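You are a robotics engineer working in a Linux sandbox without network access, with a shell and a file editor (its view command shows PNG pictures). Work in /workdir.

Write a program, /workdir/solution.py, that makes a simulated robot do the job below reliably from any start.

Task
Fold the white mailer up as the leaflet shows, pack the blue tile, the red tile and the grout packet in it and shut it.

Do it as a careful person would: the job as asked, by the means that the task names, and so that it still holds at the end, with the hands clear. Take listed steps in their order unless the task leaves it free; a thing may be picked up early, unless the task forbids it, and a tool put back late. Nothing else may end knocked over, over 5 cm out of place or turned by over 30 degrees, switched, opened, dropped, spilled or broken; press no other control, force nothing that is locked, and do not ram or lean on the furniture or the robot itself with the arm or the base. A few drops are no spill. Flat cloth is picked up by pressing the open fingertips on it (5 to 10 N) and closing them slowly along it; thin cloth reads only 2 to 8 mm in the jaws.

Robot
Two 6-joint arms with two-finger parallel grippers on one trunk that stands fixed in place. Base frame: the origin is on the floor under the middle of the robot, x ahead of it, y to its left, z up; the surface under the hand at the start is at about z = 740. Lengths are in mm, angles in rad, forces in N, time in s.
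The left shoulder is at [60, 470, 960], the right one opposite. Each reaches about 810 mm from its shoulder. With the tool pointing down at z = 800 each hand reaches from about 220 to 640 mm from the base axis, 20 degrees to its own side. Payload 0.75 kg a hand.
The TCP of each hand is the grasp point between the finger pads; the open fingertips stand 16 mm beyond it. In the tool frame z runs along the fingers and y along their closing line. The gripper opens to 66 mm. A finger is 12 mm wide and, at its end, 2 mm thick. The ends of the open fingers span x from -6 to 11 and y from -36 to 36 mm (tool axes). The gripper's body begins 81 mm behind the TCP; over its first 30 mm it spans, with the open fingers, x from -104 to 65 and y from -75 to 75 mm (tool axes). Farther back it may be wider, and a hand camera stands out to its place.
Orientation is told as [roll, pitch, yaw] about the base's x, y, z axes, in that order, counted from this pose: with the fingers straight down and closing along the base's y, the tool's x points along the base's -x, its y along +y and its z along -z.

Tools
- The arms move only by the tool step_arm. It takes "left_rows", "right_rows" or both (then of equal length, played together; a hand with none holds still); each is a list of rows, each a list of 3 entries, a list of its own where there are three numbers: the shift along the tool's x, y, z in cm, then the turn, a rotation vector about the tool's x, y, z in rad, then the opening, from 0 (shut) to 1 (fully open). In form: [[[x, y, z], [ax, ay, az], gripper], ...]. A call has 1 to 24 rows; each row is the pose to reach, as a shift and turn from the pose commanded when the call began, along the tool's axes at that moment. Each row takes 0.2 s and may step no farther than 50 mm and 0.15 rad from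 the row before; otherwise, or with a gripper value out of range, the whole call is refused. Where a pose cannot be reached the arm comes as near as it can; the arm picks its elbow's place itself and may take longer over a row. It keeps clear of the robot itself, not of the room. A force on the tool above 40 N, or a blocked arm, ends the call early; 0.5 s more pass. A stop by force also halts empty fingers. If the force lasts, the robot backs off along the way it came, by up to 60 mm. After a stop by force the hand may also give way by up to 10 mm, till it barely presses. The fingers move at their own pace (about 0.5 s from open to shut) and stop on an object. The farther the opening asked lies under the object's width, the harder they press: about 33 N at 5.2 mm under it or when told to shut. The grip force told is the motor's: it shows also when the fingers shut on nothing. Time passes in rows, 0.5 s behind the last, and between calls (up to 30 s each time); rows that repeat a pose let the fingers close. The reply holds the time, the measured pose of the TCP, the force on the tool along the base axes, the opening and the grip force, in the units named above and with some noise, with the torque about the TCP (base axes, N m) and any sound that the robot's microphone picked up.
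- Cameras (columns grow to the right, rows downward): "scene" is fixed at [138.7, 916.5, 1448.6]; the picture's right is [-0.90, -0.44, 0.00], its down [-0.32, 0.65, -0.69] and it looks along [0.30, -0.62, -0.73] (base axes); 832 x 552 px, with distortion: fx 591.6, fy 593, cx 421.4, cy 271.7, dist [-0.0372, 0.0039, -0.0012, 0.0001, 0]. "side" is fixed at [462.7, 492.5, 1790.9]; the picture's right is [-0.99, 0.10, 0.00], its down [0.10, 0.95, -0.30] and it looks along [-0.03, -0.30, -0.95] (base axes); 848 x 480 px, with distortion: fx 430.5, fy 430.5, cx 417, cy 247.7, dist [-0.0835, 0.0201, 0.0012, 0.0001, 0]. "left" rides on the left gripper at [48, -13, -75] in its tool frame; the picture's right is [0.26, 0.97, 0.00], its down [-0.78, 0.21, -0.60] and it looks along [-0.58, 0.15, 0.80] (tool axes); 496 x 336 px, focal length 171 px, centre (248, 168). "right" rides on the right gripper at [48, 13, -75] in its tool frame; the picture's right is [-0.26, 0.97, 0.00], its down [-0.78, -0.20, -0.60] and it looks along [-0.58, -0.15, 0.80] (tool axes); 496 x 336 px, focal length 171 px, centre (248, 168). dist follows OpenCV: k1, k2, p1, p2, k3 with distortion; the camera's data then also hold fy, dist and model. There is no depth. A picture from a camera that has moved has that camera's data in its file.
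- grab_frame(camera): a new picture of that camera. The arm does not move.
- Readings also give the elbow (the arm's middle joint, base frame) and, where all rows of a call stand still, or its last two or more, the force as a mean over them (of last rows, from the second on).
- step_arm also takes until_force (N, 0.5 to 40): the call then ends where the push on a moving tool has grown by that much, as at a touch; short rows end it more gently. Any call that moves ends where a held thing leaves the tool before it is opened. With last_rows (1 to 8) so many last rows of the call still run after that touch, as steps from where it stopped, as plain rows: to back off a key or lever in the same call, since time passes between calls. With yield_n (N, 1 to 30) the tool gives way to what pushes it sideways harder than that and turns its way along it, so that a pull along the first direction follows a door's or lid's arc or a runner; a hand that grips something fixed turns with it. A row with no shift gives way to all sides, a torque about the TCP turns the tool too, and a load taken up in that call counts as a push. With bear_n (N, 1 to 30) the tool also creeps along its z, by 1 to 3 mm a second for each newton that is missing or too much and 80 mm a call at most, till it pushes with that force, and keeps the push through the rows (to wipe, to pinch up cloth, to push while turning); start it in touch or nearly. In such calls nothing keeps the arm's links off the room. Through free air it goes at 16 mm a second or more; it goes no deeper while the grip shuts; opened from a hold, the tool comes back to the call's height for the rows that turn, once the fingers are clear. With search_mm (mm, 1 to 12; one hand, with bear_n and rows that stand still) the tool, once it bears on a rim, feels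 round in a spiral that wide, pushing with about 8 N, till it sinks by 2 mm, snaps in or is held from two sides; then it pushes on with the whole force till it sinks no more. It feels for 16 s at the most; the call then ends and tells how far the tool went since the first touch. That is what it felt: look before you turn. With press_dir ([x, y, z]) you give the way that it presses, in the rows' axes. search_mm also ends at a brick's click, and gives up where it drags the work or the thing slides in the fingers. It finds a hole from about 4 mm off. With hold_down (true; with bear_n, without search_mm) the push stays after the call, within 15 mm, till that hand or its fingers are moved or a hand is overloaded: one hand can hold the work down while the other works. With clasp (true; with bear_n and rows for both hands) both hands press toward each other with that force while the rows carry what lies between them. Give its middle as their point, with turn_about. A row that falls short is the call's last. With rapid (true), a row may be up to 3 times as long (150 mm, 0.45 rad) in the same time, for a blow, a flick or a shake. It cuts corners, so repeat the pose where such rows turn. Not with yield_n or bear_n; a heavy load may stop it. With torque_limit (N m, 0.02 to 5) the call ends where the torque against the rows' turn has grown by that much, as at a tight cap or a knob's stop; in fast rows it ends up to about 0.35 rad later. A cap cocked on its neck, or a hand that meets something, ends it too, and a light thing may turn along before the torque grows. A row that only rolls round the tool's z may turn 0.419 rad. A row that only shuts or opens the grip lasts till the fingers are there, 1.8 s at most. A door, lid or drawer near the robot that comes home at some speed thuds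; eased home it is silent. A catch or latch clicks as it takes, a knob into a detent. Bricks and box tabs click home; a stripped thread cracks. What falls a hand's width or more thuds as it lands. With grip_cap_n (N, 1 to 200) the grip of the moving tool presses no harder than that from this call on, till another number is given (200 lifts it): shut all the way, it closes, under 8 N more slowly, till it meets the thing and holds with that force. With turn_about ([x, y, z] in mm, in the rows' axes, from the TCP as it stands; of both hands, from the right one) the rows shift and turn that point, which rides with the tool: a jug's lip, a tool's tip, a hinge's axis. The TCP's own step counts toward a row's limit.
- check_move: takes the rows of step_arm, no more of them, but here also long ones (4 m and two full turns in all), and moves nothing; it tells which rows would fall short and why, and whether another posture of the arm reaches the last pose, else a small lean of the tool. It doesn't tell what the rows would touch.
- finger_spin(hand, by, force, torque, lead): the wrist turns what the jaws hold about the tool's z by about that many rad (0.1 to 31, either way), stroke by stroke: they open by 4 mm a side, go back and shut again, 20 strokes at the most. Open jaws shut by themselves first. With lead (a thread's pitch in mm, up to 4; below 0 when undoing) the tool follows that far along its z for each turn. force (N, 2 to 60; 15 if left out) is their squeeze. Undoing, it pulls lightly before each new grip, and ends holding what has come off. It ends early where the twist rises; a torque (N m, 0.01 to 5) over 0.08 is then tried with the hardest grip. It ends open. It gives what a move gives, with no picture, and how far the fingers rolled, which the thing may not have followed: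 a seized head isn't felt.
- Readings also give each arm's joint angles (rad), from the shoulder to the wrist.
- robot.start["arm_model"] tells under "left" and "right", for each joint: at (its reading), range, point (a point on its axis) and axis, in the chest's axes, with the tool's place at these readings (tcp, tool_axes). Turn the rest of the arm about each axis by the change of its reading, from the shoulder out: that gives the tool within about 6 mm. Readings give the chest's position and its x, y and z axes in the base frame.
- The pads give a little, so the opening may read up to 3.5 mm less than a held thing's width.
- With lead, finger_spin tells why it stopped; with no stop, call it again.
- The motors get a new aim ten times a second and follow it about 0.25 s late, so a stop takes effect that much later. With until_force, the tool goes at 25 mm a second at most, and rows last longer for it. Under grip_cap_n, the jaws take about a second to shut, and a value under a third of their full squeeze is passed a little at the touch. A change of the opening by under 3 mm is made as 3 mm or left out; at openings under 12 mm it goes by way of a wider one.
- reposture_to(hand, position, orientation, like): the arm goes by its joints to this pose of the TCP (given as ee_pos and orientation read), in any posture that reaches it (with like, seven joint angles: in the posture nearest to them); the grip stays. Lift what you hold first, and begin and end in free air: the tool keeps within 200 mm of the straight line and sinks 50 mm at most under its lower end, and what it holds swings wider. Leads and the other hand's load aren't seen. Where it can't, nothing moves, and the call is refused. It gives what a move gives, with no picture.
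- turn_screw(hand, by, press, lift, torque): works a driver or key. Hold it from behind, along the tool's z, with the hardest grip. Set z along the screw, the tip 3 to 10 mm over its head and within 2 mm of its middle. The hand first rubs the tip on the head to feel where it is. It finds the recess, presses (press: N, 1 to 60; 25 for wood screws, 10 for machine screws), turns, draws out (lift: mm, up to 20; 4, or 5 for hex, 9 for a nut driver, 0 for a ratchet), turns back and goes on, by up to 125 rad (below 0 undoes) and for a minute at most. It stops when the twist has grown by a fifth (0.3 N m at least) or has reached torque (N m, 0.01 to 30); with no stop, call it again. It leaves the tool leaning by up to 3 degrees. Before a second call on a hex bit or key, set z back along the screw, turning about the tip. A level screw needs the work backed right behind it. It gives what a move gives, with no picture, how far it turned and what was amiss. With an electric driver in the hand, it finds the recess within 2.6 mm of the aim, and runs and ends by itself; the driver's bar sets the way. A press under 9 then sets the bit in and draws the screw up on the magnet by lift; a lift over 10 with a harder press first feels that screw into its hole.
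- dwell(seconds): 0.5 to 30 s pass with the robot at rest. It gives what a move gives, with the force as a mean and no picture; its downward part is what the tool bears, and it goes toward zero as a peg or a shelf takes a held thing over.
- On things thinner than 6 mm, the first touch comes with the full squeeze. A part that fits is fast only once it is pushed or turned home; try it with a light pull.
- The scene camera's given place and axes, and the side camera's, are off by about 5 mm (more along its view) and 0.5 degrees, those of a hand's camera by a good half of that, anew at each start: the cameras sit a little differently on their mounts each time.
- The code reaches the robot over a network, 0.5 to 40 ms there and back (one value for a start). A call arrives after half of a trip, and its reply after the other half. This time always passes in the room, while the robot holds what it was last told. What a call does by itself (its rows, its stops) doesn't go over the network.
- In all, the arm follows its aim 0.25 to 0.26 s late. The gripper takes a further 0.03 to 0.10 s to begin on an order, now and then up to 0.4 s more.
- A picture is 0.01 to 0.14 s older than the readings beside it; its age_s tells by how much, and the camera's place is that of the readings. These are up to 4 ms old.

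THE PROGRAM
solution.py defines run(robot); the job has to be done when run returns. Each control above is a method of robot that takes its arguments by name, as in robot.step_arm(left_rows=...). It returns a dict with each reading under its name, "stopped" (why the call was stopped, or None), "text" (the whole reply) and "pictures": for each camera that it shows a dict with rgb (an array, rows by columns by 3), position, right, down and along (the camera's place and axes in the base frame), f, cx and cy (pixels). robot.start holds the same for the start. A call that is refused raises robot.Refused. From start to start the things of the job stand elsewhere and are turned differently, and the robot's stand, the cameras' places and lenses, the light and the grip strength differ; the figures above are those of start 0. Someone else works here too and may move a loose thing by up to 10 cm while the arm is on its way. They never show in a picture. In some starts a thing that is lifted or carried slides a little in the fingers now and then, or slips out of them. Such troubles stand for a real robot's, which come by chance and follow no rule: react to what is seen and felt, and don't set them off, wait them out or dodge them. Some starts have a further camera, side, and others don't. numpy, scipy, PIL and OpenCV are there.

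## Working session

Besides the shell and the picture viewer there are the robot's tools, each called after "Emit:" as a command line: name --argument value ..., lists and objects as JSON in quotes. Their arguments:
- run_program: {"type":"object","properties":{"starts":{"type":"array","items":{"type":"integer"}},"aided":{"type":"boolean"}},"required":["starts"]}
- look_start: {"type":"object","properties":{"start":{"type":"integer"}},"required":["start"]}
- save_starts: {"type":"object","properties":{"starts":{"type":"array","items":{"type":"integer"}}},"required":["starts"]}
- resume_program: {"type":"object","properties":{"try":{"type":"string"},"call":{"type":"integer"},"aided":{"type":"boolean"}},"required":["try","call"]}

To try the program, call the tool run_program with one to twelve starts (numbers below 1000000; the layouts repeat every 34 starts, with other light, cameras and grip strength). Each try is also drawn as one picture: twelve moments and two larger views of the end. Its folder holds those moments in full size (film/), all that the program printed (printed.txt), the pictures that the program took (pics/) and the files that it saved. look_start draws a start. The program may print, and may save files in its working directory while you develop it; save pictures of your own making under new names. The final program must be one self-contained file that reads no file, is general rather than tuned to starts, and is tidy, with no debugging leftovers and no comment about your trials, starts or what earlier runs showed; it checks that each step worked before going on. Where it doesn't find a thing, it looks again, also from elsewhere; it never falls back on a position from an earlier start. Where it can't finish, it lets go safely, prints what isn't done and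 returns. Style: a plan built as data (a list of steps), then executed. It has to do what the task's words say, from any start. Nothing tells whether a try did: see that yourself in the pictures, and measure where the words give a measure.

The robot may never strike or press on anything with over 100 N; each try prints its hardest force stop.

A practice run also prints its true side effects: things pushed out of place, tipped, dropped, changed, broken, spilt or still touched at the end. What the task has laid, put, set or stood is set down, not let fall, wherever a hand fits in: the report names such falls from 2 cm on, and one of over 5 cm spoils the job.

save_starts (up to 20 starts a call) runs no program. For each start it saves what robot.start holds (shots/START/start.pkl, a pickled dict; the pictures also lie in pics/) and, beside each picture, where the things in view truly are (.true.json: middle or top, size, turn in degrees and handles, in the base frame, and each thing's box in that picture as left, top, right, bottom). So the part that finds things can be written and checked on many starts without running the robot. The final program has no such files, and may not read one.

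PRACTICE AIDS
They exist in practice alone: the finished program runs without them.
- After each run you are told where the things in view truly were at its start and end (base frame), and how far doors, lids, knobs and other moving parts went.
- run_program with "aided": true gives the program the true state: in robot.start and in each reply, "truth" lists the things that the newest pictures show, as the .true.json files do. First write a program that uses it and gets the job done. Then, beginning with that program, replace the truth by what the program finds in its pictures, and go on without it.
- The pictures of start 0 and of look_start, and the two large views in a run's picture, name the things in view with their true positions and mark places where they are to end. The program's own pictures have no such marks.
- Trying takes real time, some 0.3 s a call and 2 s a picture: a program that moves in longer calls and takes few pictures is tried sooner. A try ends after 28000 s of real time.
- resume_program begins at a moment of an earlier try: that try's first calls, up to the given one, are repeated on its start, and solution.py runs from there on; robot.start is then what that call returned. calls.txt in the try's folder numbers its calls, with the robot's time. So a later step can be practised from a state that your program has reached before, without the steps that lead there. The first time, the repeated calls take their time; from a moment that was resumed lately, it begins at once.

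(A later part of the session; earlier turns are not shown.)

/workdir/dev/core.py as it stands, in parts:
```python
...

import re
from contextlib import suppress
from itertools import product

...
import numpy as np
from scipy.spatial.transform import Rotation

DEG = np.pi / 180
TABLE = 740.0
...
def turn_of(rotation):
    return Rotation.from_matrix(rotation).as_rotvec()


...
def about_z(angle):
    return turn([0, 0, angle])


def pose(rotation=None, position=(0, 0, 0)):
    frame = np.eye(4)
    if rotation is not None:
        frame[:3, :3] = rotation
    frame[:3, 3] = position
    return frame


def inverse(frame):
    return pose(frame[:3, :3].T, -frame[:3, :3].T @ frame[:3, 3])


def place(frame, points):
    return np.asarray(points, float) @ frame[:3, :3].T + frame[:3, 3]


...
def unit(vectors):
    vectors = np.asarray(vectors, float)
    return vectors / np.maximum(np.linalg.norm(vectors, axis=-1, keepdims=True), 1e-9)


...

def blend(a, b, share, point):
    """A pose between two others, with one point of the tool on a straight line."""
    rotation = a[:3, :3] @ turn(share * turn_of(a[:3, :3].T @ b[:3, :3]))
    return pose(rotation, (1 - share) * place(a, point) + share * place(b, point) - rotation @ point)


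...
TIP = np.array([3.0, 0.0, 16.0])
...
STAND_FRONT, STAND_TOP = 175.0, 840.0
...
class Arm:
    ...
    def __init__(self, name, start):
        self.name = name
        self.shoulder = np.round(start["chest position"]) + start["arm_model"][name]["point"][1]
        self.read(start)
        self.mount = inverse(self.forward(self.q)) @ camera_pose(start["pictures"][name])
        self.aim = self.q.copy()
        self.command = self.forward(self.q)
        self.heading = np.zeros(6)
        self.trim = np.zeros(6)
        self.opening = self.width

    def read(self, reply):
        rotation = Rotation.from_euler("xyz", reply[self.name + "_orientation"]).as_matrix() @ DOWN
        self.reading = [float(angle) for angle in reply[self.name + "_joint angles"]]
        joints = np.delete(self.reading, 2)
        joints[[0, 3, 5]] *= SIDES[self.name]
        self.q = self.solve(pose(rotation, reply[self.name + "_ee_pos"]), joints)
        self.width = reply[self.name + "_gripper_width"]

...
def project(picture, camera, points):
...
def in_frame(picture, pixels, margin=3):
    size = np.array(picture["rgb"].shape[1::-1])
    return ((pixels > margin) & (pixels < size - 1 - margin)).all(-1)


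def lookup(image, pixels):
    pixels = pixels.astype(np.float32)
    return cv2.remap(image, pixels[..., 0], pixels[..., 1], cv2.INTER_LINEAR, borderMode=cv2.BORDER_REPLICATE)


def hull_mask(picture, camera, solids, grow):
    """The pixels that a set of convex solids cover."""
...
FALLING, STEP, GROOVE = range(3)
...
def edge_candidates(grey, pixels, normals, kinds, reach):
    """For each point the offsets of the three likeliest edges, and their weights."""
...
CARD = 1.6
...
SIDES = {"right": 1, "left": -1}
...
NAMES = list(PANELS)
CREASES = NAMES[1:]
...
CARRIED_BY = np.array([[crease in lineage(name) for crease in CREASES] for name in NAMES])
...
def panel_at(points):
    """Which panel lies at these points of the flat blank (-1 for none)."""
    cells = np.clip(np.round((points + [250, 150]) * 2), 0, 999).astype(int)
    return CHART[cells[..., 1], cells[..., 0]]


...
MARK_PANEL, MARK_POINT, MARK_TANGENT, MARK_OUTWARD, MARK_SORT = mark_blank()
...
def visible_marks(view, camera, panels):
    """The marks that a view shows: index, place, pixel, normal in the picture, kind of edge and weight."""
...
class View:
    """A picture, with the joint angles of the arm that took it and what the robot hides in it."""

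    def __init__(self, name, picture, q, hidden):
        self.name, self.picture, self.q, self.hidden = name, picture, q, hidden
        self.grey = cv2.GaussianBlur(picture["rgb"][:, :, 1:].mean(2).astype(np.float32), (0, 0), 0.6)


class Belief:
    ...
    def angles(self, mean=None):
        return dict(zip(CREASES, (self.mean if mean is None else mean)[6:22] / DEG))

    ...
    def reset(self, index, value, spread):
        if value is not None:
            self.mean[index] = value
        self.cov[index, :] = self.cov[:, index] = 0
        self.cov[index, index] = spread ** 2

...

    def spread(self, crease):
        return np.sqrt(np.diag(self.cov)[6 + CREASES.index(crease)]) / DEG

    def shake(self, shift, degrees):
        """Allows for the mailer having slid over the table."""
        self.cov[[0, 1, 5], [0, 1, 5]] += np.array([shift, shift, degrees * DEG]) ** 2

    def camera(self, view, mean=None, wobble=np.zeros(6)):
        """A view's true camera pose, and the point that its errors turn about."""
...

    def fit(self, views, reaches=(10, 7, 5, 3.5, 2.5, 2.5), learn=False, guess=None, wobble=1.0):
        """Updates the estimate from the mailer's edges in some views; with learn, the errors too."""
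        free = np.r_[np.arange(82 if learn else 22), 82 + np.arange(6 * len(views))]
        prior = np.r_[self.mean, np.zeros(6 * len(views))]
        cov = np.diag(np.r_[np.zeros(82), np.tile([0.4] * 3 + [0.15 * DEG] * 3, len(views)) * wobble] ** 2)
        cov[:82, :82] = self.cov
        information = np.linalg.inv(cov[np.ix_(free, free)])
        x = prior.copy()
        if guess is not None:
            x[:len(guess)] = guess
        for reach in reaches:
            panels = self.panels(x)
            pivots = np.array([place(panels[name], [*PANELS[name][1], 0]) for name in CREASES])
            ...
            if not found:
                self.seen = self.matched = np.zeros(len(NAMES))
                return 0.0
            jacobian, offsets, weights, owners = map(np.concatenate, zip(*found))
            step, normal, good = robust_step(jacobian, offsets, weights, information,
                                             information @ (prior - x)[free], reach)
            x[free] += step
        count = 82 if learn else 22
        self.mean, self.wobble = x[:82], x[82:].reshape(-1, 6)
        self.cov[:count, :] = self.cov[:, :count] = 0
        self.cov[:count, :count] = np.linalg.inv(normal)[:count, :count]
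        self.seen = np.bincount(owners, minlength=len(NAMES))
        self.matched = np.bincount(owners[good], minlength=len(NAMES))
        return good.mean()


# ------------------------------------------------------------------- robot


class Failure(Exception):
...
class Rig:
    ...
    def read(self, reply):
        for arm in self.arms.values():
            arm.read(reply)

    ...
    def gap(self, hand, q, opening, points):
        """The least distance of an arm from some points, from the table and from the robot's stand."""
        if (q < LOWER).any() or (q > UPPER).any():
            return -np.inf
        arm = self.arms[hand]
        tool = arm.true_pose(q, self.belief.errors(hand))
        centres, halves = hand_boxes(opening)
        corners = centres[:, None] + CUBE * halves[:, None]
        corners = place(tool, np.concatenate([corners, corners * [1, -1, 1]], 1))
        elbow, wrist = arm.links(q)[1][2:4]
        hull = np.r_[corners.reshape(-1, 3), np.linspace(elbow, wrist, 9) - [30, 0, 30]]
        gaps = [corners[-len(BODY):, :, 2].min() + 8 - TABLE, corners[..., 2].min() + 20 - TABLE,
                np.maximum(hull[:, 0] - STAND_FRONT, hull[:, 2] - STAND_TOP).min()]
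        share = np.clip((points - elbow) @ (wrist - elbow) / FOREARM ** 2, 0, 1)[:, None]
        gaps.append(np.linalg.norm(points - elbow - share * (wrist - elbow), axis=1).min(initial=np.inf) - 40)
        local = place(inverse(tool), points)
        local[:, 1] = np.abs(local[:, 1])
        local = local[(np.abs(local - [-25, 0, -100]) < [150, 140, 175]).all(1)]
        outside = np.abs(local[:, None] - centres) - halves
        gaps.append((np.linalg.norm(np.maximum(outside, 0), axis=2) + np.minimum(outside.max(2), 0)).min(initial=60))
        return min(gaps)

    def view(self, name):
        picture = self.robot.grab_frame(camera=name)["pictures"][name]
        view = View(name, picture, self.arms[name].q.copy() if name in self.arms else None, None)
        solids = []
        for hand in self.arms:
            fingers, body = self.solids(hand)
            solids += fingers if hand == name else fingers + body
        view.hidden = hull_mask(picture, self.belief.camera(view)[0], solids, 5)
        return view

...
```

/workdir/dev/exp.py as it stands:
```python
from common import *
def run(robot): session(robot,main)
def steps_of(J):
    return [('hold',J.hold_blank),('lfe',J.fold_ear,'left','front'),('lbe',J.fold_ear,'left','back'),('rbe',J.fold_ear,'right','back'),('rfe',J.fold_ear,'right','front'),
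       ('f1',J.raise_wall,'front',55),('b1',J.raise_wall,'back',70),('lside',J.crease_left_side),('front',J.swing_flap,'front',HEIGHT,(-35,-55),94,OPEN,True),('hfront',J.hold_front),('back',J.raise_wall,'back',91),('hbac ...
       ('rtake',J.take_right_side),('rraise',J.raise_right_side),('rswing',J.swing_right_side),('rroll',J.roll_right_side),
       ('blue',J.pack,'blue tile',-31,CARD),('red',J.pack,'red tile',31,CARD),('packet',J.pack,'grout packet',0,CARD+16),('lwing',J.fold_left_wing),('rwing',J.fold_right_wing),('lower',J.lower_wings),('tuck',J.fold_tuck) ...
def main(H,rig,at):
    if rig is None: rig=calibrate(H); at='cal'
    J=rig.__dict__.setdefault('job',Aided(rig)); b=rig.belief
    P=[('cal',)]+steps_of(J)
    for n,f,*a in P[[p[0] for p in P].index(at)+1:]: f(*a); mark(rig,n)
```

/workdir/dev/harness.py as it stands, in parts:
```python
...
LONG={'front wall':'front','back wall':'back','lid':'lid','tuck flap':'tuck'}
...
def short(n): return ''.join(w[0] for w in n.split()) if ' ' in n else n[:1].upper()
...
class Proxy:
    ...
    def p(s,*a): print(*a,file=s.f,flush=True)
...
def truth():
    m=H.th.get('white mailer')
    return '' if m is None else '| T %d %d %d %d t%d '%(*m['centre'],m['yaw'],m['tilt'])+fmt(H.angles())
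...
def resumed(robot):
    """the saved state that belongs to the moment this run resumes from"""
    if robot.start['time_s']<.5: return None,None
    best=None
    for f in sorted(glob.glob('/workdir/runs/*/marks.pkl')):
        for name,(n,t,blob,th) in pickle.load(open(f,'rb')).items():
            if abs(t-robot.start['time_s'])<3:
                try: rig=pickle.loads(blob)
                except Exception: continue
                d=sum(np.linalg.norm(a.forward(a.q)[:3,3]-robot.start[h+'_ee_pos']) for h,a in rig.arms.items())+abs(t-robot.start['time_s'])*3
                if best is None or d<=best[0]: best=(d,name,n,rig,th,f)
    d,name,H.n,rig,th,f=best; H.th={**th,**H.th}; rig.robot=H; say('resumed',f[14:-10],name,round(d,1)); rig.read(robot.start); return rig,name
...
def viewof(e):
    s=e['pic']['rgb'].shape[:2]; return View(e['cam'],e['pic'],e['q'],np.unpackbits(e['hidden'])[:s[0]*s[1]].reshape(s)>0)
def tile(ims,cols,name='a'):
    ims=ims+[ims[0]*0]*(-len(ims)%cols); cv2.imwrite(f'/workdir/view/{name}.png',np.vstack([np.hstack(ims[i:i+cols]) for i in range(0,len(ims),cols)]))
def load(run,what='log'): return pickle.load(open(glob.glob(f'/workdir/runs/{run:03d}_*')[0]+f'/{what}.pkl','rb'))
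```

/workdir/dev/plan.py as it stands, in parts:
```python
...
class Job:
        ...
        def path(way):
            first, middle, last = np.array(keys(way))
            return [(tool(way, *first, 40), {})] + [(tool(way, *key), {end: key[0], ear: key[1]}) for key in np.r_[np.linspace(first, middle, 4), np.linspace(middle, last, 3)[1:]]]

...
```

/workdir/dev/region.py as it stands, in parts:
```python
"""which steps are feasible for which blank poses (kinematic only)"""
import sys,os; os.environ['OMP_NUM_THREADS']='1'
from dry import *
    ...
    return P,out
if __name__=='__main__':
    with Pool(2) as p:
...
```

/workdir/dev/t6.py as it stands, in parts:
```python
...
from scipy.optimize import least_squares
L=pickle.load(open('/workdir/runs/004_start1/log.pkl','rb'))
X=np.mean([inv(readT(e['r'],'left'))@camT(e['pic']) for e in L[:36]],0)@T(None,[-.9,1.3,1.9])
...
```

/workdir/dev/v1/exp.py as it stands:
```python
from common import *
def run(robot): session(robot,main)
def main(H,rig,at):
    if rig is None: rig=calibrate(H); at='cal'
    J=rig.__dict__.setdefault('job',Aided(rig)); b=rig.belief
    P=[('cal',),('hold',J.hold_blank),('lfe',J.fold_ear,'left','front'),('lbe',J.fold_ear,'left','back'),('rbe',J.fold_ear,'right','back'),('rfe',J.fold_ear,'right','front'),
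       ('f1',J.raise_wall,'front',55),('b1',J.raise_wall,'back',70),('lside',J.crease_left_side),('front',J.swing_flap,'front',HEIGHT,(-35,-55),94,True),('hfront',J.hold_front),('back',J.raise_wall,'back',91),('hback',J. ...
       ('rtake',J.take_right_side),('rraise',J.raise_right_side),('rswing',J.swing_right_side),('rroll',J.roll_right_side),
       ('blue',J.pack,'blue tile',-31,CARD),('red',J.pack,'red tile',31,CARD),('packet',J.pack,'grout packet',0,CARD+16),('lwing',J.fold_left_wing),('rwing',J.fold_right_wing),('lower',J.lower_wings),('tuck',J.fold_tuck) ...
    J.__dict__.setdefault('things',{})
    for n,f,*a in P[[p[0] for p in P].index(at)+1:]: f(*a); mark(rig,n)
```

```bash
cd /workdir/dev; V=hfront,rtake,rroll python3 region.py "(338,)" "(325,)" "(-92,)" | cut -c1-150 | awk 'NR<=16 || (NR>16 && NR<=37 && NR%3==1) || (NR>37 && NR<48) || /^338/'
```

```text
338 325 -92 hfront:R back~4 hback:lim rraise~5
(62, 10) no posture 0.54 [-1.6 -0.2  0.7] [-0.  -0.   0.3] [ 1.2 -0.3 -0.9]
(62, 18) no posture 0.54 [1.1 0.9 0.4] [-0.1 -0.1  0.2] [-1.6 -1.3 -0.5]
(62, 3) no posture 0.49 [1.1 1.4 0.9] [0.1 0.1 0.4] [-1.6 -1.9 -1. ]
(62, -3) no posture 0.4 [1.  1.2 0.9] [0.2 0.2 0.5] [-1.5 -1.7 -1.1]
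(55, 10) no posture 0.2 [-0.3 -0.4  0.3] [0.2 0.2 0.6] [-0.1 -0.  -0.5]
(55, 18) no posture 0.2 [-0.9 -1.1  0.1] [0.2 0.2 0.5] [ 0.5  0.7 -0.2]
(55, 3) no posture 0.2 [0.1 0.2 0.5] [0.3 0.2 0.7] [-0.6 -0.7 -0.6]
(55, -3) no posture 0.2 [0.4 0.4 0.6] [0.3 0.3 0.7] [-0.9 -1.  -0.8]
(58, 10) no posture 0.39 [-0.3 -0.5  0.5] [0.1 0.1 0.4] [-0.1  0.  -0.6]
(58, 18) no posture 0.4 [-1.3 -1.5  0.2] [0.2 0.2 0.4] [ 0.8  1.1 -0.3]
(58, 3) no posture 0.28 [0.4 0.5 0.6] [0.2 0.1 0.6] [-0.9 -1.  -0.7]
(58, -3) no posture 0.2 [0.6 0.7 0.7] [0.3 0.2 0.7] [-1.1 -1.2 -0.8]
(68, 10) no posture 0.66 [-0.4 -0.4 -1.7] [-0.2 -0.2 -0.2] [-0.  -0.1  1.6]
(68, 18) no posture 0.66 [0.3 0.2 1.4] [-0.2 -0.2  0.1] [-0.7 -0.6 -1.5]
(68, 3) no posture 0.62 [-1.1 -0.9 -1.8] [-0.2 -0.2 -0.4] [0.6 0.5 1.6]
(1, 194, -33, 16, 56) no posture 0.59 [-0.1 -0.1 -0.  -0.6 -0.2 -0.1 -0.1 -0.2] [-0.3 -0.3 -0.2  0.   0.2  0.4  0.4  0.3] [1.5 1.5 1.4 2.  1.6 1.5 1.5
(1, 194, -33, 12, 56) no posture 0.57 [-0.5 -0.4 -0.6 -2.1 -2.9 -3.  -3.  -3. ] [-0.3 -0.3 -0.2 -0.1 -0.2 -0.4 -0.4 -0.3] [1.8 1.8 1.9 3.5 4.3 4.5 4.5
(1, 194, -33, 20, 56) no posture 0.59 [0.2 0.2 0.5 1.6 2.5 2.8 2.8 2.6] [-0.3 -0.3 -0.2 -0.1 -0.2 -0.4 -0.4 -0.3] [ 1.2  1.2  1.  -0.2 -1.1 -1.4 -1.3 
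(1, 194, -33, 24, 56) no posture 0.57 [0.4 0.4 0.8 1.5 2.2 2.6 2.5 2.4] [-0.4 -0.4 -0.3 -0.2 -0.3 -0.4 -0.4 -0.3] [ 1.   1.   0.7 -0.1 -0.8 -1.2 -1.1 
(1, 194, -33, 8, 56) no posture 0.52 [2.4 2.4 2.1 1.2 0.6 0.3 0.3 0.4] [0.3 0.3 0.2 0.2 0.3 0.5 0.5 0.4] [-1.1 -1.1 -0.8  0.2  0.8  1.1  1.1  1. ]
(1, 194, -33, 28, 56) no posture 0.53 [0.6 0.6 0.9 1.5 2.  2.4 2.4 2.2] [-0.4 -0.4 -0.3 -0.3 -0.3 -0.5 -0.5 -0.4] [ 0.8  0.8  0.5 -0.1 -0.6 -1.  -1.  
(1, 194, -33, 4, 56) no posture 0.42 [2.1 2.1 1.8 1.2 0.7 0.4 0.4 0.5] [0.4 0.4 0.3 0.3 0.4 0.5 0.5 0.4] [-0.8 -0.9 -0.5  0.2  0.7  1.   1.   0.9]
(1, 194, -33, 4, 62) no posture 0.66 [2.3 2.4 2.2 1.8 1.3 0.8 0.8 1. ] [0.5 0.5 0.4 0.3 0.3 0.3 0.3 0.3] [-1.1 -1.1 -0.9 -0.4  0.1  0.6  0.6  0.4]
((-1, 18, 12), 17) [22 13 32 24 24 18] (109, -22, 142, [26, -62, -12]) q5 [0.6 0.6 0.9 0.8 0.6 0.4]
((-1, 18, 6), 18) [28 21 21  9  9  2] (60, 126, 137, [-116, 17, -83]) q5 [0.7 0.7 0.9 0.9 0.7 0.5]
((-1, 18, 0), 19) [26  7  9 -4 -2 -9] (60, 126, 137, [-105, 15, -95]) q5 [0.8 0.8 1.  1.  0.8 0.6]
((-1, 10, 12), 17) [16  7 39 29 30 25] (101, -23, 135, [21, -50, -10]) q5 [0.6 0.6 0.9 0.8 0.6 0.4]
((-1, 10, 6), 18) [21 14 24 15 14 10] (60, 126, 137, [-124, 17, -82]) q5 [0.7 0.6 0.9 0.9 0.7 0.5]
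((-1, 10, 0), 19) [26 12 10  1 -1 -1] (60, 126, 137, [-113, 15, -95]) q5 [0.8 0.7 1.  1.  0.8 0.6]
((-1, 26, 12), 17) [29 20 25 19 18 13] (60, 126, 137, [-118, 18, -72]) q5 [0.6 0.6 0.9 0.8 0.6 0.4]
((-1, 26, 6), 18) [32 16 20  6  2  1] (60, 126, 137, [-108, 16, -84]) q5 [0.7 0.7 0.9 0.9 0.7 0.5]
((-1, 26, 0), 19) [ 20   3   5  -5  -8 -10] (60, 126, 137, [-97, 15, -95]) q5 [0.8 0.8 1.  1.  0.8 0.7]
```

```bash
cd /workdir/dev
python3 - <<'E'
s=open('core.py').read()
a=s.index("\n\n# ------------------------------------------------------------------- robot")
s=s[:a]+'''
    def support(self, views, mean, names=NAMES, reach=2.0):
        """How well the views' edges bear out some panels of an estimate."""
        panels, total = self.panels(mean), 0.0
        for view in views:
            index, _, pixels, normals, kinds, density = visible_marks(view, self.camera(view)[0], panels)
            if len(index):
                offsets, weights = edge_candidates(view.grey, pixels, normals, kinds, reach + 1)
                hits = (weights * np.exp(-0.5 * (offsets / reach) ** 2)).max(1) - np.where(kinds == FALLING, 0.4, 0.15)
                total += (hits * density)[np.isin(NAMES, names)[MARK_PANEL[index]]].sum()
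        return total

    def rescan(self, views, crease):
        """Tries a crease at all of its angles, and takes one that the views bear out clearly better."""
        k, mean = 6 + CREASES.index(crease), self.mean.copy()

        def score(angle):
            mean[k] = angle
            return self.support(views, mean) - 2 * abs(angle - self.mean[k])

        best = max(np.arange(-60 if crease == "lid" else -6, 130, 3) * DEG, key=score)
        if score(best) > score(self.mean[k]) + 2:
            self.reset(k, best, 3 * DEG)
            self.fit(views, (5, 3.5, 2.5))

    def observe(self, views):
        """Brings the estimate up to date, and tells what share of its edges the views bear out."""
        self.cov[np.diag_indices(22)] += np.r_[2, 2, 0.5, np.array([0.3, 0.3, 0.8] + [2.5] * 16) * DEG] ** 2
        self.fit(views)
        for k, crease in enumerate(CREASES):
            if self.matched @ CARRIED_BY[:, k] < 0.7 * self.seen @ CARRIED_BY[:, k] - 2:
                self.rescan(views, crease)
        return self.matched.sum() / max(self.seen.sum(), 20)
'''+s[a:]
open('core.py','w').write(s)
E
cat > v_look.py <<'E'
import os,sys; os.environ['OMP_NUM_THREADS']='1'
from harness import *
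from multiprocessing import Pool
def groups(L):
    out=[]
    for e in L:
        if e['tag']=='look':
            if out and out[-1][-1]['n']==e['n']-1: out[-1].append(e)
            else: out.append([e])
    return out
def one(d):
    M=pickle.load(open(d+'/marks.pkl','rb')); out=[]; n=0
    if not M: return out,0
    import common
    rig=pickle.loads(list(M.values())[0][2]); b=rig.belief
    for g in groups(pickle.load(open(d+'/log.pkl','rb'))):
        A={LONG[k[13:]]:e['th'][k]['now'] for e in g for k in e['fresh'] if k[13:] in LONG}; m=g[-1]['th']['white mailer']
        b.mean=g[0]['mean'].copy(); a0=b.angles()
        for k in range(22): b.reset(k,None,.3 if k<3 else .1*DEG if k<6 else 2*DEG)
        t=time.time(); q=b.observe([viewof(e) for e in g]); a=b.angles(); n+=1
        bad=[f'{short(k)} {a0[k]:.0f}>{a[k]:.0f}/{v:.0f}({b.matched[NAMES.index(k)]}/{b.seen[NAMES.index(k)]})' for k,v in A.items() if abs(a[k]-v)>4 and 'rim' not in k and 'inner' not in k]
        bad+=[f'{s[0]}top {a[s+" rim"]+a[s+" inner"]:.0f}/{A[s+" rim"]+A[s+" inner"]:.0f}' for s in SIDES if s+' rim' in A and s+' inner' in A and abs(a[s+' rim']+a[s+' inner']-A[s+' rim']-A[s+' inner'])>4]
        dp=np.linalg.norm(b.mean[:2]-m['centre'][:2])
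        if bad or dp>3 or q<.6: out.append(f"{d[14:17]}:{g[0]['n']} {''.join(e['cam'][0] for e in g)} q{q:.2f} d{dp:.0f} {time.time()-t:.1f}s "+' '.join(bad))
    return out,n
if __name__=='__main__':
    D=[d for d in sorted(glob.glob('/workdir/runs/*')) if eval(sys.argv[1],{'r':int(d[14:17])}) and os.path.exists(d+'/marks.pkl')]; N=0
    with Pool(2) as p:
        for out,n in p.imap(one,D):
            N+=n
            for l in out: print(l[:170])
    print(N,'looks')
E
time python3 v_look.py "r in (26,39,41,42,48,51,53,54,55,56,57,58)"
```

```text
026:115 r q0.27 d19 1.4s F 90>86/62(8/26)
026:125 l q0.17 d22 1.1s rfe 71>71/62(0/0) B -0>66/0(1/25) F 77>77/90(0/0) lo 0>9/0(0/1)
026:137 ls q0.22 d88 2.9s rbe 74>74/39(0/0) lbe 75>87/75(12/14) lo 0>60/0(6/24) B 90>107/8(1/34) L -0>27/0(0/0)
026:141 l q0.69 d1 0.3s B 8>0/8(0/0)
026:148 l q0.33 d3 0.5s lo 9>8/0(1/1) B 8>129/7(0/0) ltop -5/-0
039:158 l q0.84 d1 0.0s lfe 75>77/83(12/20) lo 48>47/43(17/21)
039:161 r q0.25 d40 0.6s F 87>27/41(5/14) lfe 83>83/75(0/0) lo 43>3/42(0/0) B 21>129/20(0/0)
039:167 l q0.54 d9 0.4s F 41>77/40(16/39)
041:161 l q0.66 d4 0.1s lfe 75>75/88(0/0) lo 48>48/42(10/23) ltop 5/10
041:170 l q0.31 d14 0.6s F 92>96/89(27/38) ro -1>-1/16(0/0) B 21>111/20(0/16)
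041:172 l q0.08 d74 0.6s lfe 86>86/19(0/0) lo 42>42/2(0/3) F 89>107/89(0/0) ro 16>16/11(0/0) B 20>75/20(3/17)
042:184 ls q0.84 d1 0.7s rbe 74>74/106(11/20) rfe 76>76/96(0/0)
048:213 rls q0.83 d1 0.7s rfe 97>97/74(0/0) rbe 109>108/74(11/17)
048:240 lr q0.45 d13 2.8s rfe 74>84/88(14/39) ro 56>55/34(9/53) rbe 74>89/83(17/37) rtop -15/2
048:243 l q0.61 d4 0.3s lbe 90>95/90(13/22)
048:258 lr q0.72 d0 1.1s rbe 83>85/89(2/2)
051:260 lr q0.73 d1 0.8s ro 90>81/87(20/20) lbe 90>97/90(16/49) rtop 100/88
051:281 ls q0.76 d2 0.9s rtop 186/180
053:319 l q0.79 d1 0.3s L -41>-12/-42(0/0)
053:352 l q0.73 d4 0.4s L -42>-9/-42(0/0)
053:389 l q0.86 d1 0.2s ltop 136/180
053:394 r q0.57 d1 1.0s lw 93>93/2(0/0) L 0>0/26(0/2) B 89>105/91(20/20)
053:397 lr q0.51 d1 1.7s rw 93>129/4(2/4) L 0>19/27(2/4)
053:406 ls q0.92 d1 1.4s rw 4>42/-17(15/15) lw 2>1/-12(13/13) F 89>117/89(0/0)
054:388 l q0.91 d1 0.2s F 89>68/89(0/0)
054:395 r q0.74 d1 1.1s L -5>121/-13(31/34)
054:408 ls q0.66 d1 2.5s rw 92>65/58(20/54) lw 93>95/54(64/104) L 44>43/4(37/75)
055:427 ls q0.72 d1 1.4s T 105>105/2(51/71) L 66>72/77(21/60) B 91>96/91(1/2)
055:434 lrs q0.69 d2 3.5s T 90>90/-0(59/98) L 90>89/78(88/95) rtop 146/179 ltop 185/180
056:411 lr q0.69 d1 1.9s lw 92>93/88(12/30) rtop 184/179
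056:420 rs q0.37 d13 3.9s T 114>114/89(15/70) rw 88>104/88(37/53) rtop 187/179 ltop 185/180
056:431 ls q0.33 d15 3.6s T 105>65/52(39/124) F 89>96/89(4/46) B 90>85/90(1/2) lw 88>129/88(26/39)
056:438 lrs q0.53 d1 4.5s T 90>87/40(80/129) L 90>89/68(73/100) rtop 135/179
057:432 lr q0.89 d1 0.3s rtop 186/179
058:101 l q0.97 d0 0.0s rfe 18>16/11(21/24)
058:139 l q1.00 d1 0.0s ltop 6/0
058:57 l q0.46 d20 1.1s lfe 76>76/58(9/21) rfe 0>12/0(2/4) lo 0>30/0(1/5) F -0>72/-0(23/69) ltop 141/-0
058:85 l q0.46 d9 0.4s rbe 18>51/8(11/43)
058:91 l q0.97 d2 0.0s rbe 76>77/13(26/28)
139 looks
real	0m30.050s
user	0m54.893s
sys	0m0.240s
```

```bash
cd /workdir/dev; time ALL=1 timeout 570 python3 region.py "(335,355,380)" "(240,275,300)" "(-87,-92,-97)" | sed 's/hfront~5 //; s/back~5 //; s/rraise~5 //'
```

```text
335 240 -87 front~5 rroll~2
335 240 -92 front~5 rroll~3
335 240 -97 lbe:lim rfe~6 rroll~2
335 275 -87 front~5 rroll~2
335 275 -92 front~5 rroll~2
335 275 -97 rfe~5 rfe~6 rroll~2
335 300 -87 front~5 hfront:R rroll~1
335 300 -92 front~5 rroll~1
335 300 -97 rfe~5 rfe~6 rroll~1
355 240 -87 rroll~2
355 240 -92 rroll~3
355 240 -97 rroll~2
355 275 -87 rroll~2
355 275 -92 rroll~2
355 275 -97 rroll~2
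355 300 -87 hfront:R hback:lim rwing:R rwing:lim lower:lim
355 300 -92 hfront:R rroll~3
355 300 -97 hfront~6 rroll~3
380 240 -87 rroll~2
380 240 -92 rroll~2
380 240 -97 rroll~2
380 275 -87 hfront:R rroll~3
380 275 -92 rroll~1
380 275 -97 rroll~2
380 300 -87 hfront:R hback:lim rwing:R rwing:lim lower:lim tuck:R
380 300 -92 hfront:R hback:lim rraise~5
380 300 -97 hfront:R rraise~5
real	2m29.643s
user	4m48.696s
sys	0m0.415s
```

```bash
cd /workdir/dev
python3 - <<'E'
s=open('core.py').read()
def rep(a,b,n=1):
    global s
    assert s.count(a)>=1,a
    s=s.replace(a,b)
a=s.index("    def support(self"); b=s.index("# ------------------------------------------------------------------- robot")
s=s[:a]+'''    def support(self, views, mean, reach):
        """How well the views' edges bear out an estimate."""
        panels, total = self.panels(mean), 0.0
        for view in views:
            index, _, pixels, normals, kinds, density = visible_marks(view, self.camera(view, mean)[0], panels)
            if len(index):
                offsets, weights = edge_candidates(view.grey, pixels, normals, kinds, 1.5 * reach)
                hits = (weights * np.exp(-0.5 * (offsets / reach) ** 2)).max(1)
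                total += (hits - np.where(kinds == FALLING, 0.4, 0.15)) @ density
        return total

    def search(self, views, indices, shifts, reach, reluctance=0.0):
        """The estimate with some entries shifted in that one of many ways that the views bear out best."""
        trials = np.tile(self.mean, (len(shifts), 1))
        trials[:, indices] += shifts
        return max(trials, key=lambda mean: self.support(views, mean, reach)
                   - reluctance * min(np.abs(mean - self.mean).max() / 0.3, 1))

    def observe(self, views, creases):
        """Brings the estimate up to date, trying some creases at all angles; tells what share of its edges fit."""
        self.cov[np.diag_indices(6)] += np.array([2, 2, 0.4, 0.2 * DEG, 0.2 * DEG, 0.8 * DEG]) ** 2
        self.fit(views)
        for crease in creases:
            k, angles = 6 + CREASES.index(crease), np.arange(-60 if crease == "lid" else -3, 125, 3) * DEG
            self.reset(k, self.search(views, k, np.r_[0, angles - self.mean[k]], 2, 4)[k], 3 * DEG)
        if creases:
            self.fit(views, (5, 3.5, 2.5))
        return self.matched.sum() / max(self.seen.sum(), 20)

    def relocate(self, views):
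        """Looks for the mailer all round the place where it was."""
        shifts = np.mgrid[-120:121:24, -120:121:24, -24:25:8].reshape(3, -1).T * [1, 1, DEG]
        found = self.search([view for view in views if view.q is None], [0, 1, 5], shifts, 5, 4)
        for k, spread in ((0, 15), (1, 15), (5, 5 * DEG)):
            self.reset(k, found[k], spread)
        self.fit(views, (20, 14, 10))


# ------------------------------------------------------ things on the table

SIZES = {"blue tile": (100, 50, 16), "red tile": (100, 50, 16), "grout packet": (70, 45, 18), "board": (140, 260, 9)}
GOODS = list(SIZES)[:3]
CELL = 4.0
GRID = np.mgrid[100:960:CELL, -440:760:CELL].transpose(1, 2, 0)


def block(name, count=2):
    """A lattice of points through a thing, in its own frame, whose origin is the middle of its underside."""
    return (np.mgrid[:count, :count, :2].reshape(3, -1).T / [count - 1, count - 1, 1] - [0.5, 0.5, 0]) * SIZES[name]


def overhead(view, height):
    """A view's picture laid out on the grid at a height over the table, and which cells it shows."""
    points = np.dstack([GRID, np.full(GRID.shape[:2], TABLE + height)])
    pixels = project(view.picture, view.camera, points)
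    shown = (in_frame(view.picture, pixels) & (lookup(view.hidden.astype(np.uint8), pixels) == 0)
             & (unit(points - view.camera[:3, 3]) @ view.camera[:3, 2] > 0.5) & (GRID[..., 0] > STAND_FRONT + 25))
    return lookup(view.picture["rgb"], pixels).astype(np.float32), shown


def paleness(view):
    """For each cell of the grid, 1 where a view shows white, -1 where it shows the table, 0 where it shows nothing."""
    rgb, shown = overhead(view, CARD)
    level = np.log(rgb[..., 2] + 10)
    return shown * np.clip(4 * (level - np.percentile(level[shown] if shown.any() else 0, 35)) - 1.6, -1, 1)


def match_blank(pale):
    """How well the flat blank fits a map of paleness at best, and its x, y and yaw there."""
    cells, best = np.mgrid[-85:86, -85:86].transpose(1, 2, 0) * CELL, (-np.inf,)
    for yaw in np.arange(-180, 180, 3) * DEG:
        shape = (panel_at(cells @ about_z(yaw)[:2, :2]) >= 0).astype(np.float32)
        ring = cv2.dilate(shape, np.ones((7, 7))) - shape
        match = np.minimum(*(cv2.filter2D(pale.astype(np.float32), -1, kernel, borderType=cv2.BORDER_CONSTANT)
                             for kernel in (shape / shape.sum(), -ring / ring.sum())))
        best = max(best, (match.max(), *GRID.reshape(-1, 2)[match.argmax()], yaw))
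    return best


def tint(rgb, name):
    """Above zero where a picture has the colour of a thing, or white."""
    level = np.log(cv2.GaussianBlur(rgb.astype(np.float32), (0, 0), 0.8) + 10)
    red, blue = level[..., 0] - level[..., 1], level[..., 2] - level[..., 1]
    return np.minimum(*{"blue tile": (blue - red - 0.22, -red), "red tile": (red + blue / 2 - 0.33, 0.05 - blue),
                        "grout packet": (blue - 0.1, red - 0.02),
                        "white": (0.22 - abs(red) - abs(blue), level[..., 1] - 4.6)}[name])


def spot_thing(name, views):
    """The x and y at which some views show most of a thing's colour, if they show it."""
    votes = sum(shown * (tint(rgb, name) > 0) for rgb, shown in (overhead(view, 20) for view in views))
    votes = cv2.GaussianBlur(votes.astype(np.float32), (0, 0), 4) * (GRID[..., 0] < 760)
    return GRID.reshape(-1, 2)[votes.argmax()] if votes.max() > 0.15 else None


def fit_thing(name, views, frame):
    """The frame, near a given one, in which a thing's outline covers most of its colour and least of the ground."""
    scores = []
    for view in views:
        own, white = (np.clip(tint(view.picture["rgb"], colour) / 0.08 + 0.5, 0, 1) for colour in (name, "white"))
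        scores.append(~view.hidden * (np.maximum(2 * own, 1.3 * white) - 1))

    def cover(frame):
        total = 0.0
        for view, score in zip(views, scores):
            pixels = project(view.picture, view.camera, place(frame, block(name)))
            x, y, width, height = cv2.boundingRect(np.clip(pixels, 0, np.subtract(score.shape[::-1], 2)).astype(int))
            outline = cv2.convexHull(((pixels - [x, y]) * 16).round().astype(np.int32))
            mask = cv2.fillConvexPoly(np.zeros((height + 1, width + 1), np.uint8), outline, 255, cv2.LINE_AA, 4)
            total += (mask * score[y:y + height + 1, x:x + width + 1]).sum()
        return total

    def climb(frame):
        for size in np.repeat([8, 4, 2, 1, 0.5], 4):
            frame = max((frame @ pose(about_z(spin / 40), [x, y, 0])
                         for x, y, spin in size * np.r_[np.zeros((1, 3)), np.eye(3), -np.eye(3)]), key=cover)
        return frame

    return max((climb(frame @ pose(about_z(yaw * DEG))) for yaw in (0, -60, 60)), key=cover)


'''+s[b:]
rep("""    def __init__(self, name, picture, q, hidden):
        self.name, self.picture, self.q, self.hidden = name, picture, q, hidden
""","""    def __init__(self, name, picture, q):
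        self.name, self.picture, self.q = name, picture, q
        self.camera = self.hidden = None
""")
rep("if name in self.arms else None, None)\n","if name in self.arms else None)\n        view.camera = self.belief.camera(view)[0]\n")
rep("hull_mask(picture, self.belief.camera(view)[0], solids, 5)","hull_mask(picture, view.camera, solids, 5)")
rep("""    def spread(self, crease):
        return np.sqrt(np.diag(self.cov)[6 + CREASES.index(crease)]) / DEG

    def shake(self, shift, degrees):
        \"\"\"Allows for the mailer having slid over the table.\"\"\"
        self.cov[[0, 1, 5], [0, 1, 5]] += np.array([shift, shift, degrees * DEG]) ** 2
""","""    def expect_at(self, x, y, yaw, spread):
        for k, value, scale in ((0, x, 1), (1, y, 1), (5, yaw, DEG / 3)):
            self.reset(k, value, scale * spread)
""")
rep("""        for k, spread in ((0, 15), (1, 15), (5, 5 * DEG)):
            self.reset(k, found[k], spread)
""","""        self.expect_at(*found[[0, 1, 5]], 15)
""")
rep("self.mean, self.wobble = x[:82], x[82:].reshape(-1, 6)","self.mean = x[:82]")
rep(", guess=None, wobble=1.0)",", guess=None)")
rep(", len(views)) * wobble]",", len(views))]")
# load in gap
rep("        self.opening = self.width\n","        self.opening = self.width\n        self.load = None\n")
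rep("""        local = place(inverse(tool), points)
        local[:, 1]""","""        if arm.load is not None:
            frame, size = arm.load
            gaps.append(box_distance(place(inverse(tool @ frame), points), np.multiply([size], [0, 0, 0.5]), np.divide([size], 2)))
        local = place(inverse(tool), points)
        local[:, 1]""")
rep("""        outside = np.abs(local[:, None] - centres) - halves
        gaps.append((np.linalg.norm(np.maximum(outside, 0), axis=2) + np.minimum(outside.max(2), 0)).min(initial=60))
        return min(gaps)""","""        return min(*gaps, box_distance(local, centres, halves))""")
rep("def blend(a, b",'''def box_distance(points, centres, halves):
    """The least distance of some points from some boxes, below zero if one lies inside."""
    outside = np.abs(points[:, None] - centres) - halves
    return (np.linalg.norm(np.maximum(outside, 0), axis=2) + np.minimum(outside.max(2), 0)).min(initial=60)


def blend(a, b''')
rep("import re\nfrom contextlib","import re\nfrom collections import namedtuple\nfrom contextlib")
rep("from scipy.spatial.transform","from scipy.spatial import cKDTree\nfrom scipy.spatial.transform")
open('core.py','w').write(s)
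s=open('harness.py').read()
rep("return View(e['cam'],e['pic'],e['q'],np.unpackbits(e['hidden'])[:s[0]*s[1]].reshape(s)>0)","v=View(e['cam'],e['pic'],e['q']); v.hidden=np.unpackbits(e['hidden'])[:s[0]*s[1]].reshape(s)>0; v.camera=e['C']; return v")
rep("def load(run,what='log'): return pickle.load(open(glob.glob(f'/workdir/runs/{run:03d}_*')[0]","def rundir(run):\n    r,_,s=str(run).partition(':'); return glob.glob(f'/workdir/runs/{int(r):03d}_start{s or \"*\"}')[0]\ndef load(run,what='log'): return pickle.load(open(rundir(run)")
open('harness.py','w').write(s)
E
cat > v_find.py <<'E'
from harness import *
import sys
for run in sys.argv[1:]:
  for e in load(run):
    if e['tag'] in('find','above'):
        v=viewof(e); out=[]; t0=time.time()
        for name in GOODS:
            t=e['th'][name]; xy=spot_thing(name,[v])
            if e['tag']=='above' and t['foot_top_z'][0]>775: xy=np.add(t['centre'][:2],3)
            if xy is None: out.append('-'+'!'*(name in e['fresh'])); continue
            f=fit_thing(name,[v],pose(None,[*xy,t['foot_top_z'][0]])); d=np.linalg.norm(place(e['tools'][e['cam']][0],TIP)-t['centre'])
            out.append('d%3.0f: %3.0f %3.0f %3.0f'%(d,*(f[:2,3]-t['centre'][:2]),(turn_of(f[:3,:3])[2]/DEG-t['yaw']+90)%180-90))
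        print(e['n'],e['tag'],e['cam'][0],' | '.join(out),'%.1f'%(time.time()-t0))
E
python3 v_find.py 53
```

```text
286 find r d 42:   1   0  -0 | d 94:  -0   2  -0 | d174:   0   2  -0 0.1
294 above r d  5:  -0   0  -0 | -! | -! 0.1
299 find r d 44:  -0   1  -1 | -! | -! 0.1
303 find l d 72:  -1   1   0 | -! | -! 0.1
305 find l d 41:   0   1   0 | -! | -! 0.1
313 above l d  6:  -3  -1  -2 | -! | -! 0.1
318 find l d 84:   1  -0   0 | -! | -! 0.1
323 find r -! | d 40:  -0   2  -0 | d 92:  -0   2  -0 0.1
331 above r -! | d  7:   0   1   0 | -! 0.1
336 find r d275: -177 514  87 | d 43:  -0   1   0 | -! 0.1
340 find l d279:  74 484   4 | d 42:   0   0   0 | -! 0.1
346 above l d109:  13  58  79 | d  4:   0   2   2 | -! 0.1
351 find l d108:   1   1   0 | d 84:   1   0   0 | -! 0.1
356 find r -! | -! | d 46:   0   1  -0 0.1
362 above r d280: -35 -45  79 | -! | d  3:  -1   0   0 0.1
367 find r d278: -34 -30  77 | -! | d 48:   1   1   0 0.1
370 find l -! | -! | d 41:   1   1   0 0.1
379 above l d 92: -165 -520  60 | d 93:  50  -6 -13 | d  7:  -0   0   0 0.1
384 find l d 90:  27  35  89 | d 90:   0   2  -1 | d 67:  -1  -0   0 0.1
```

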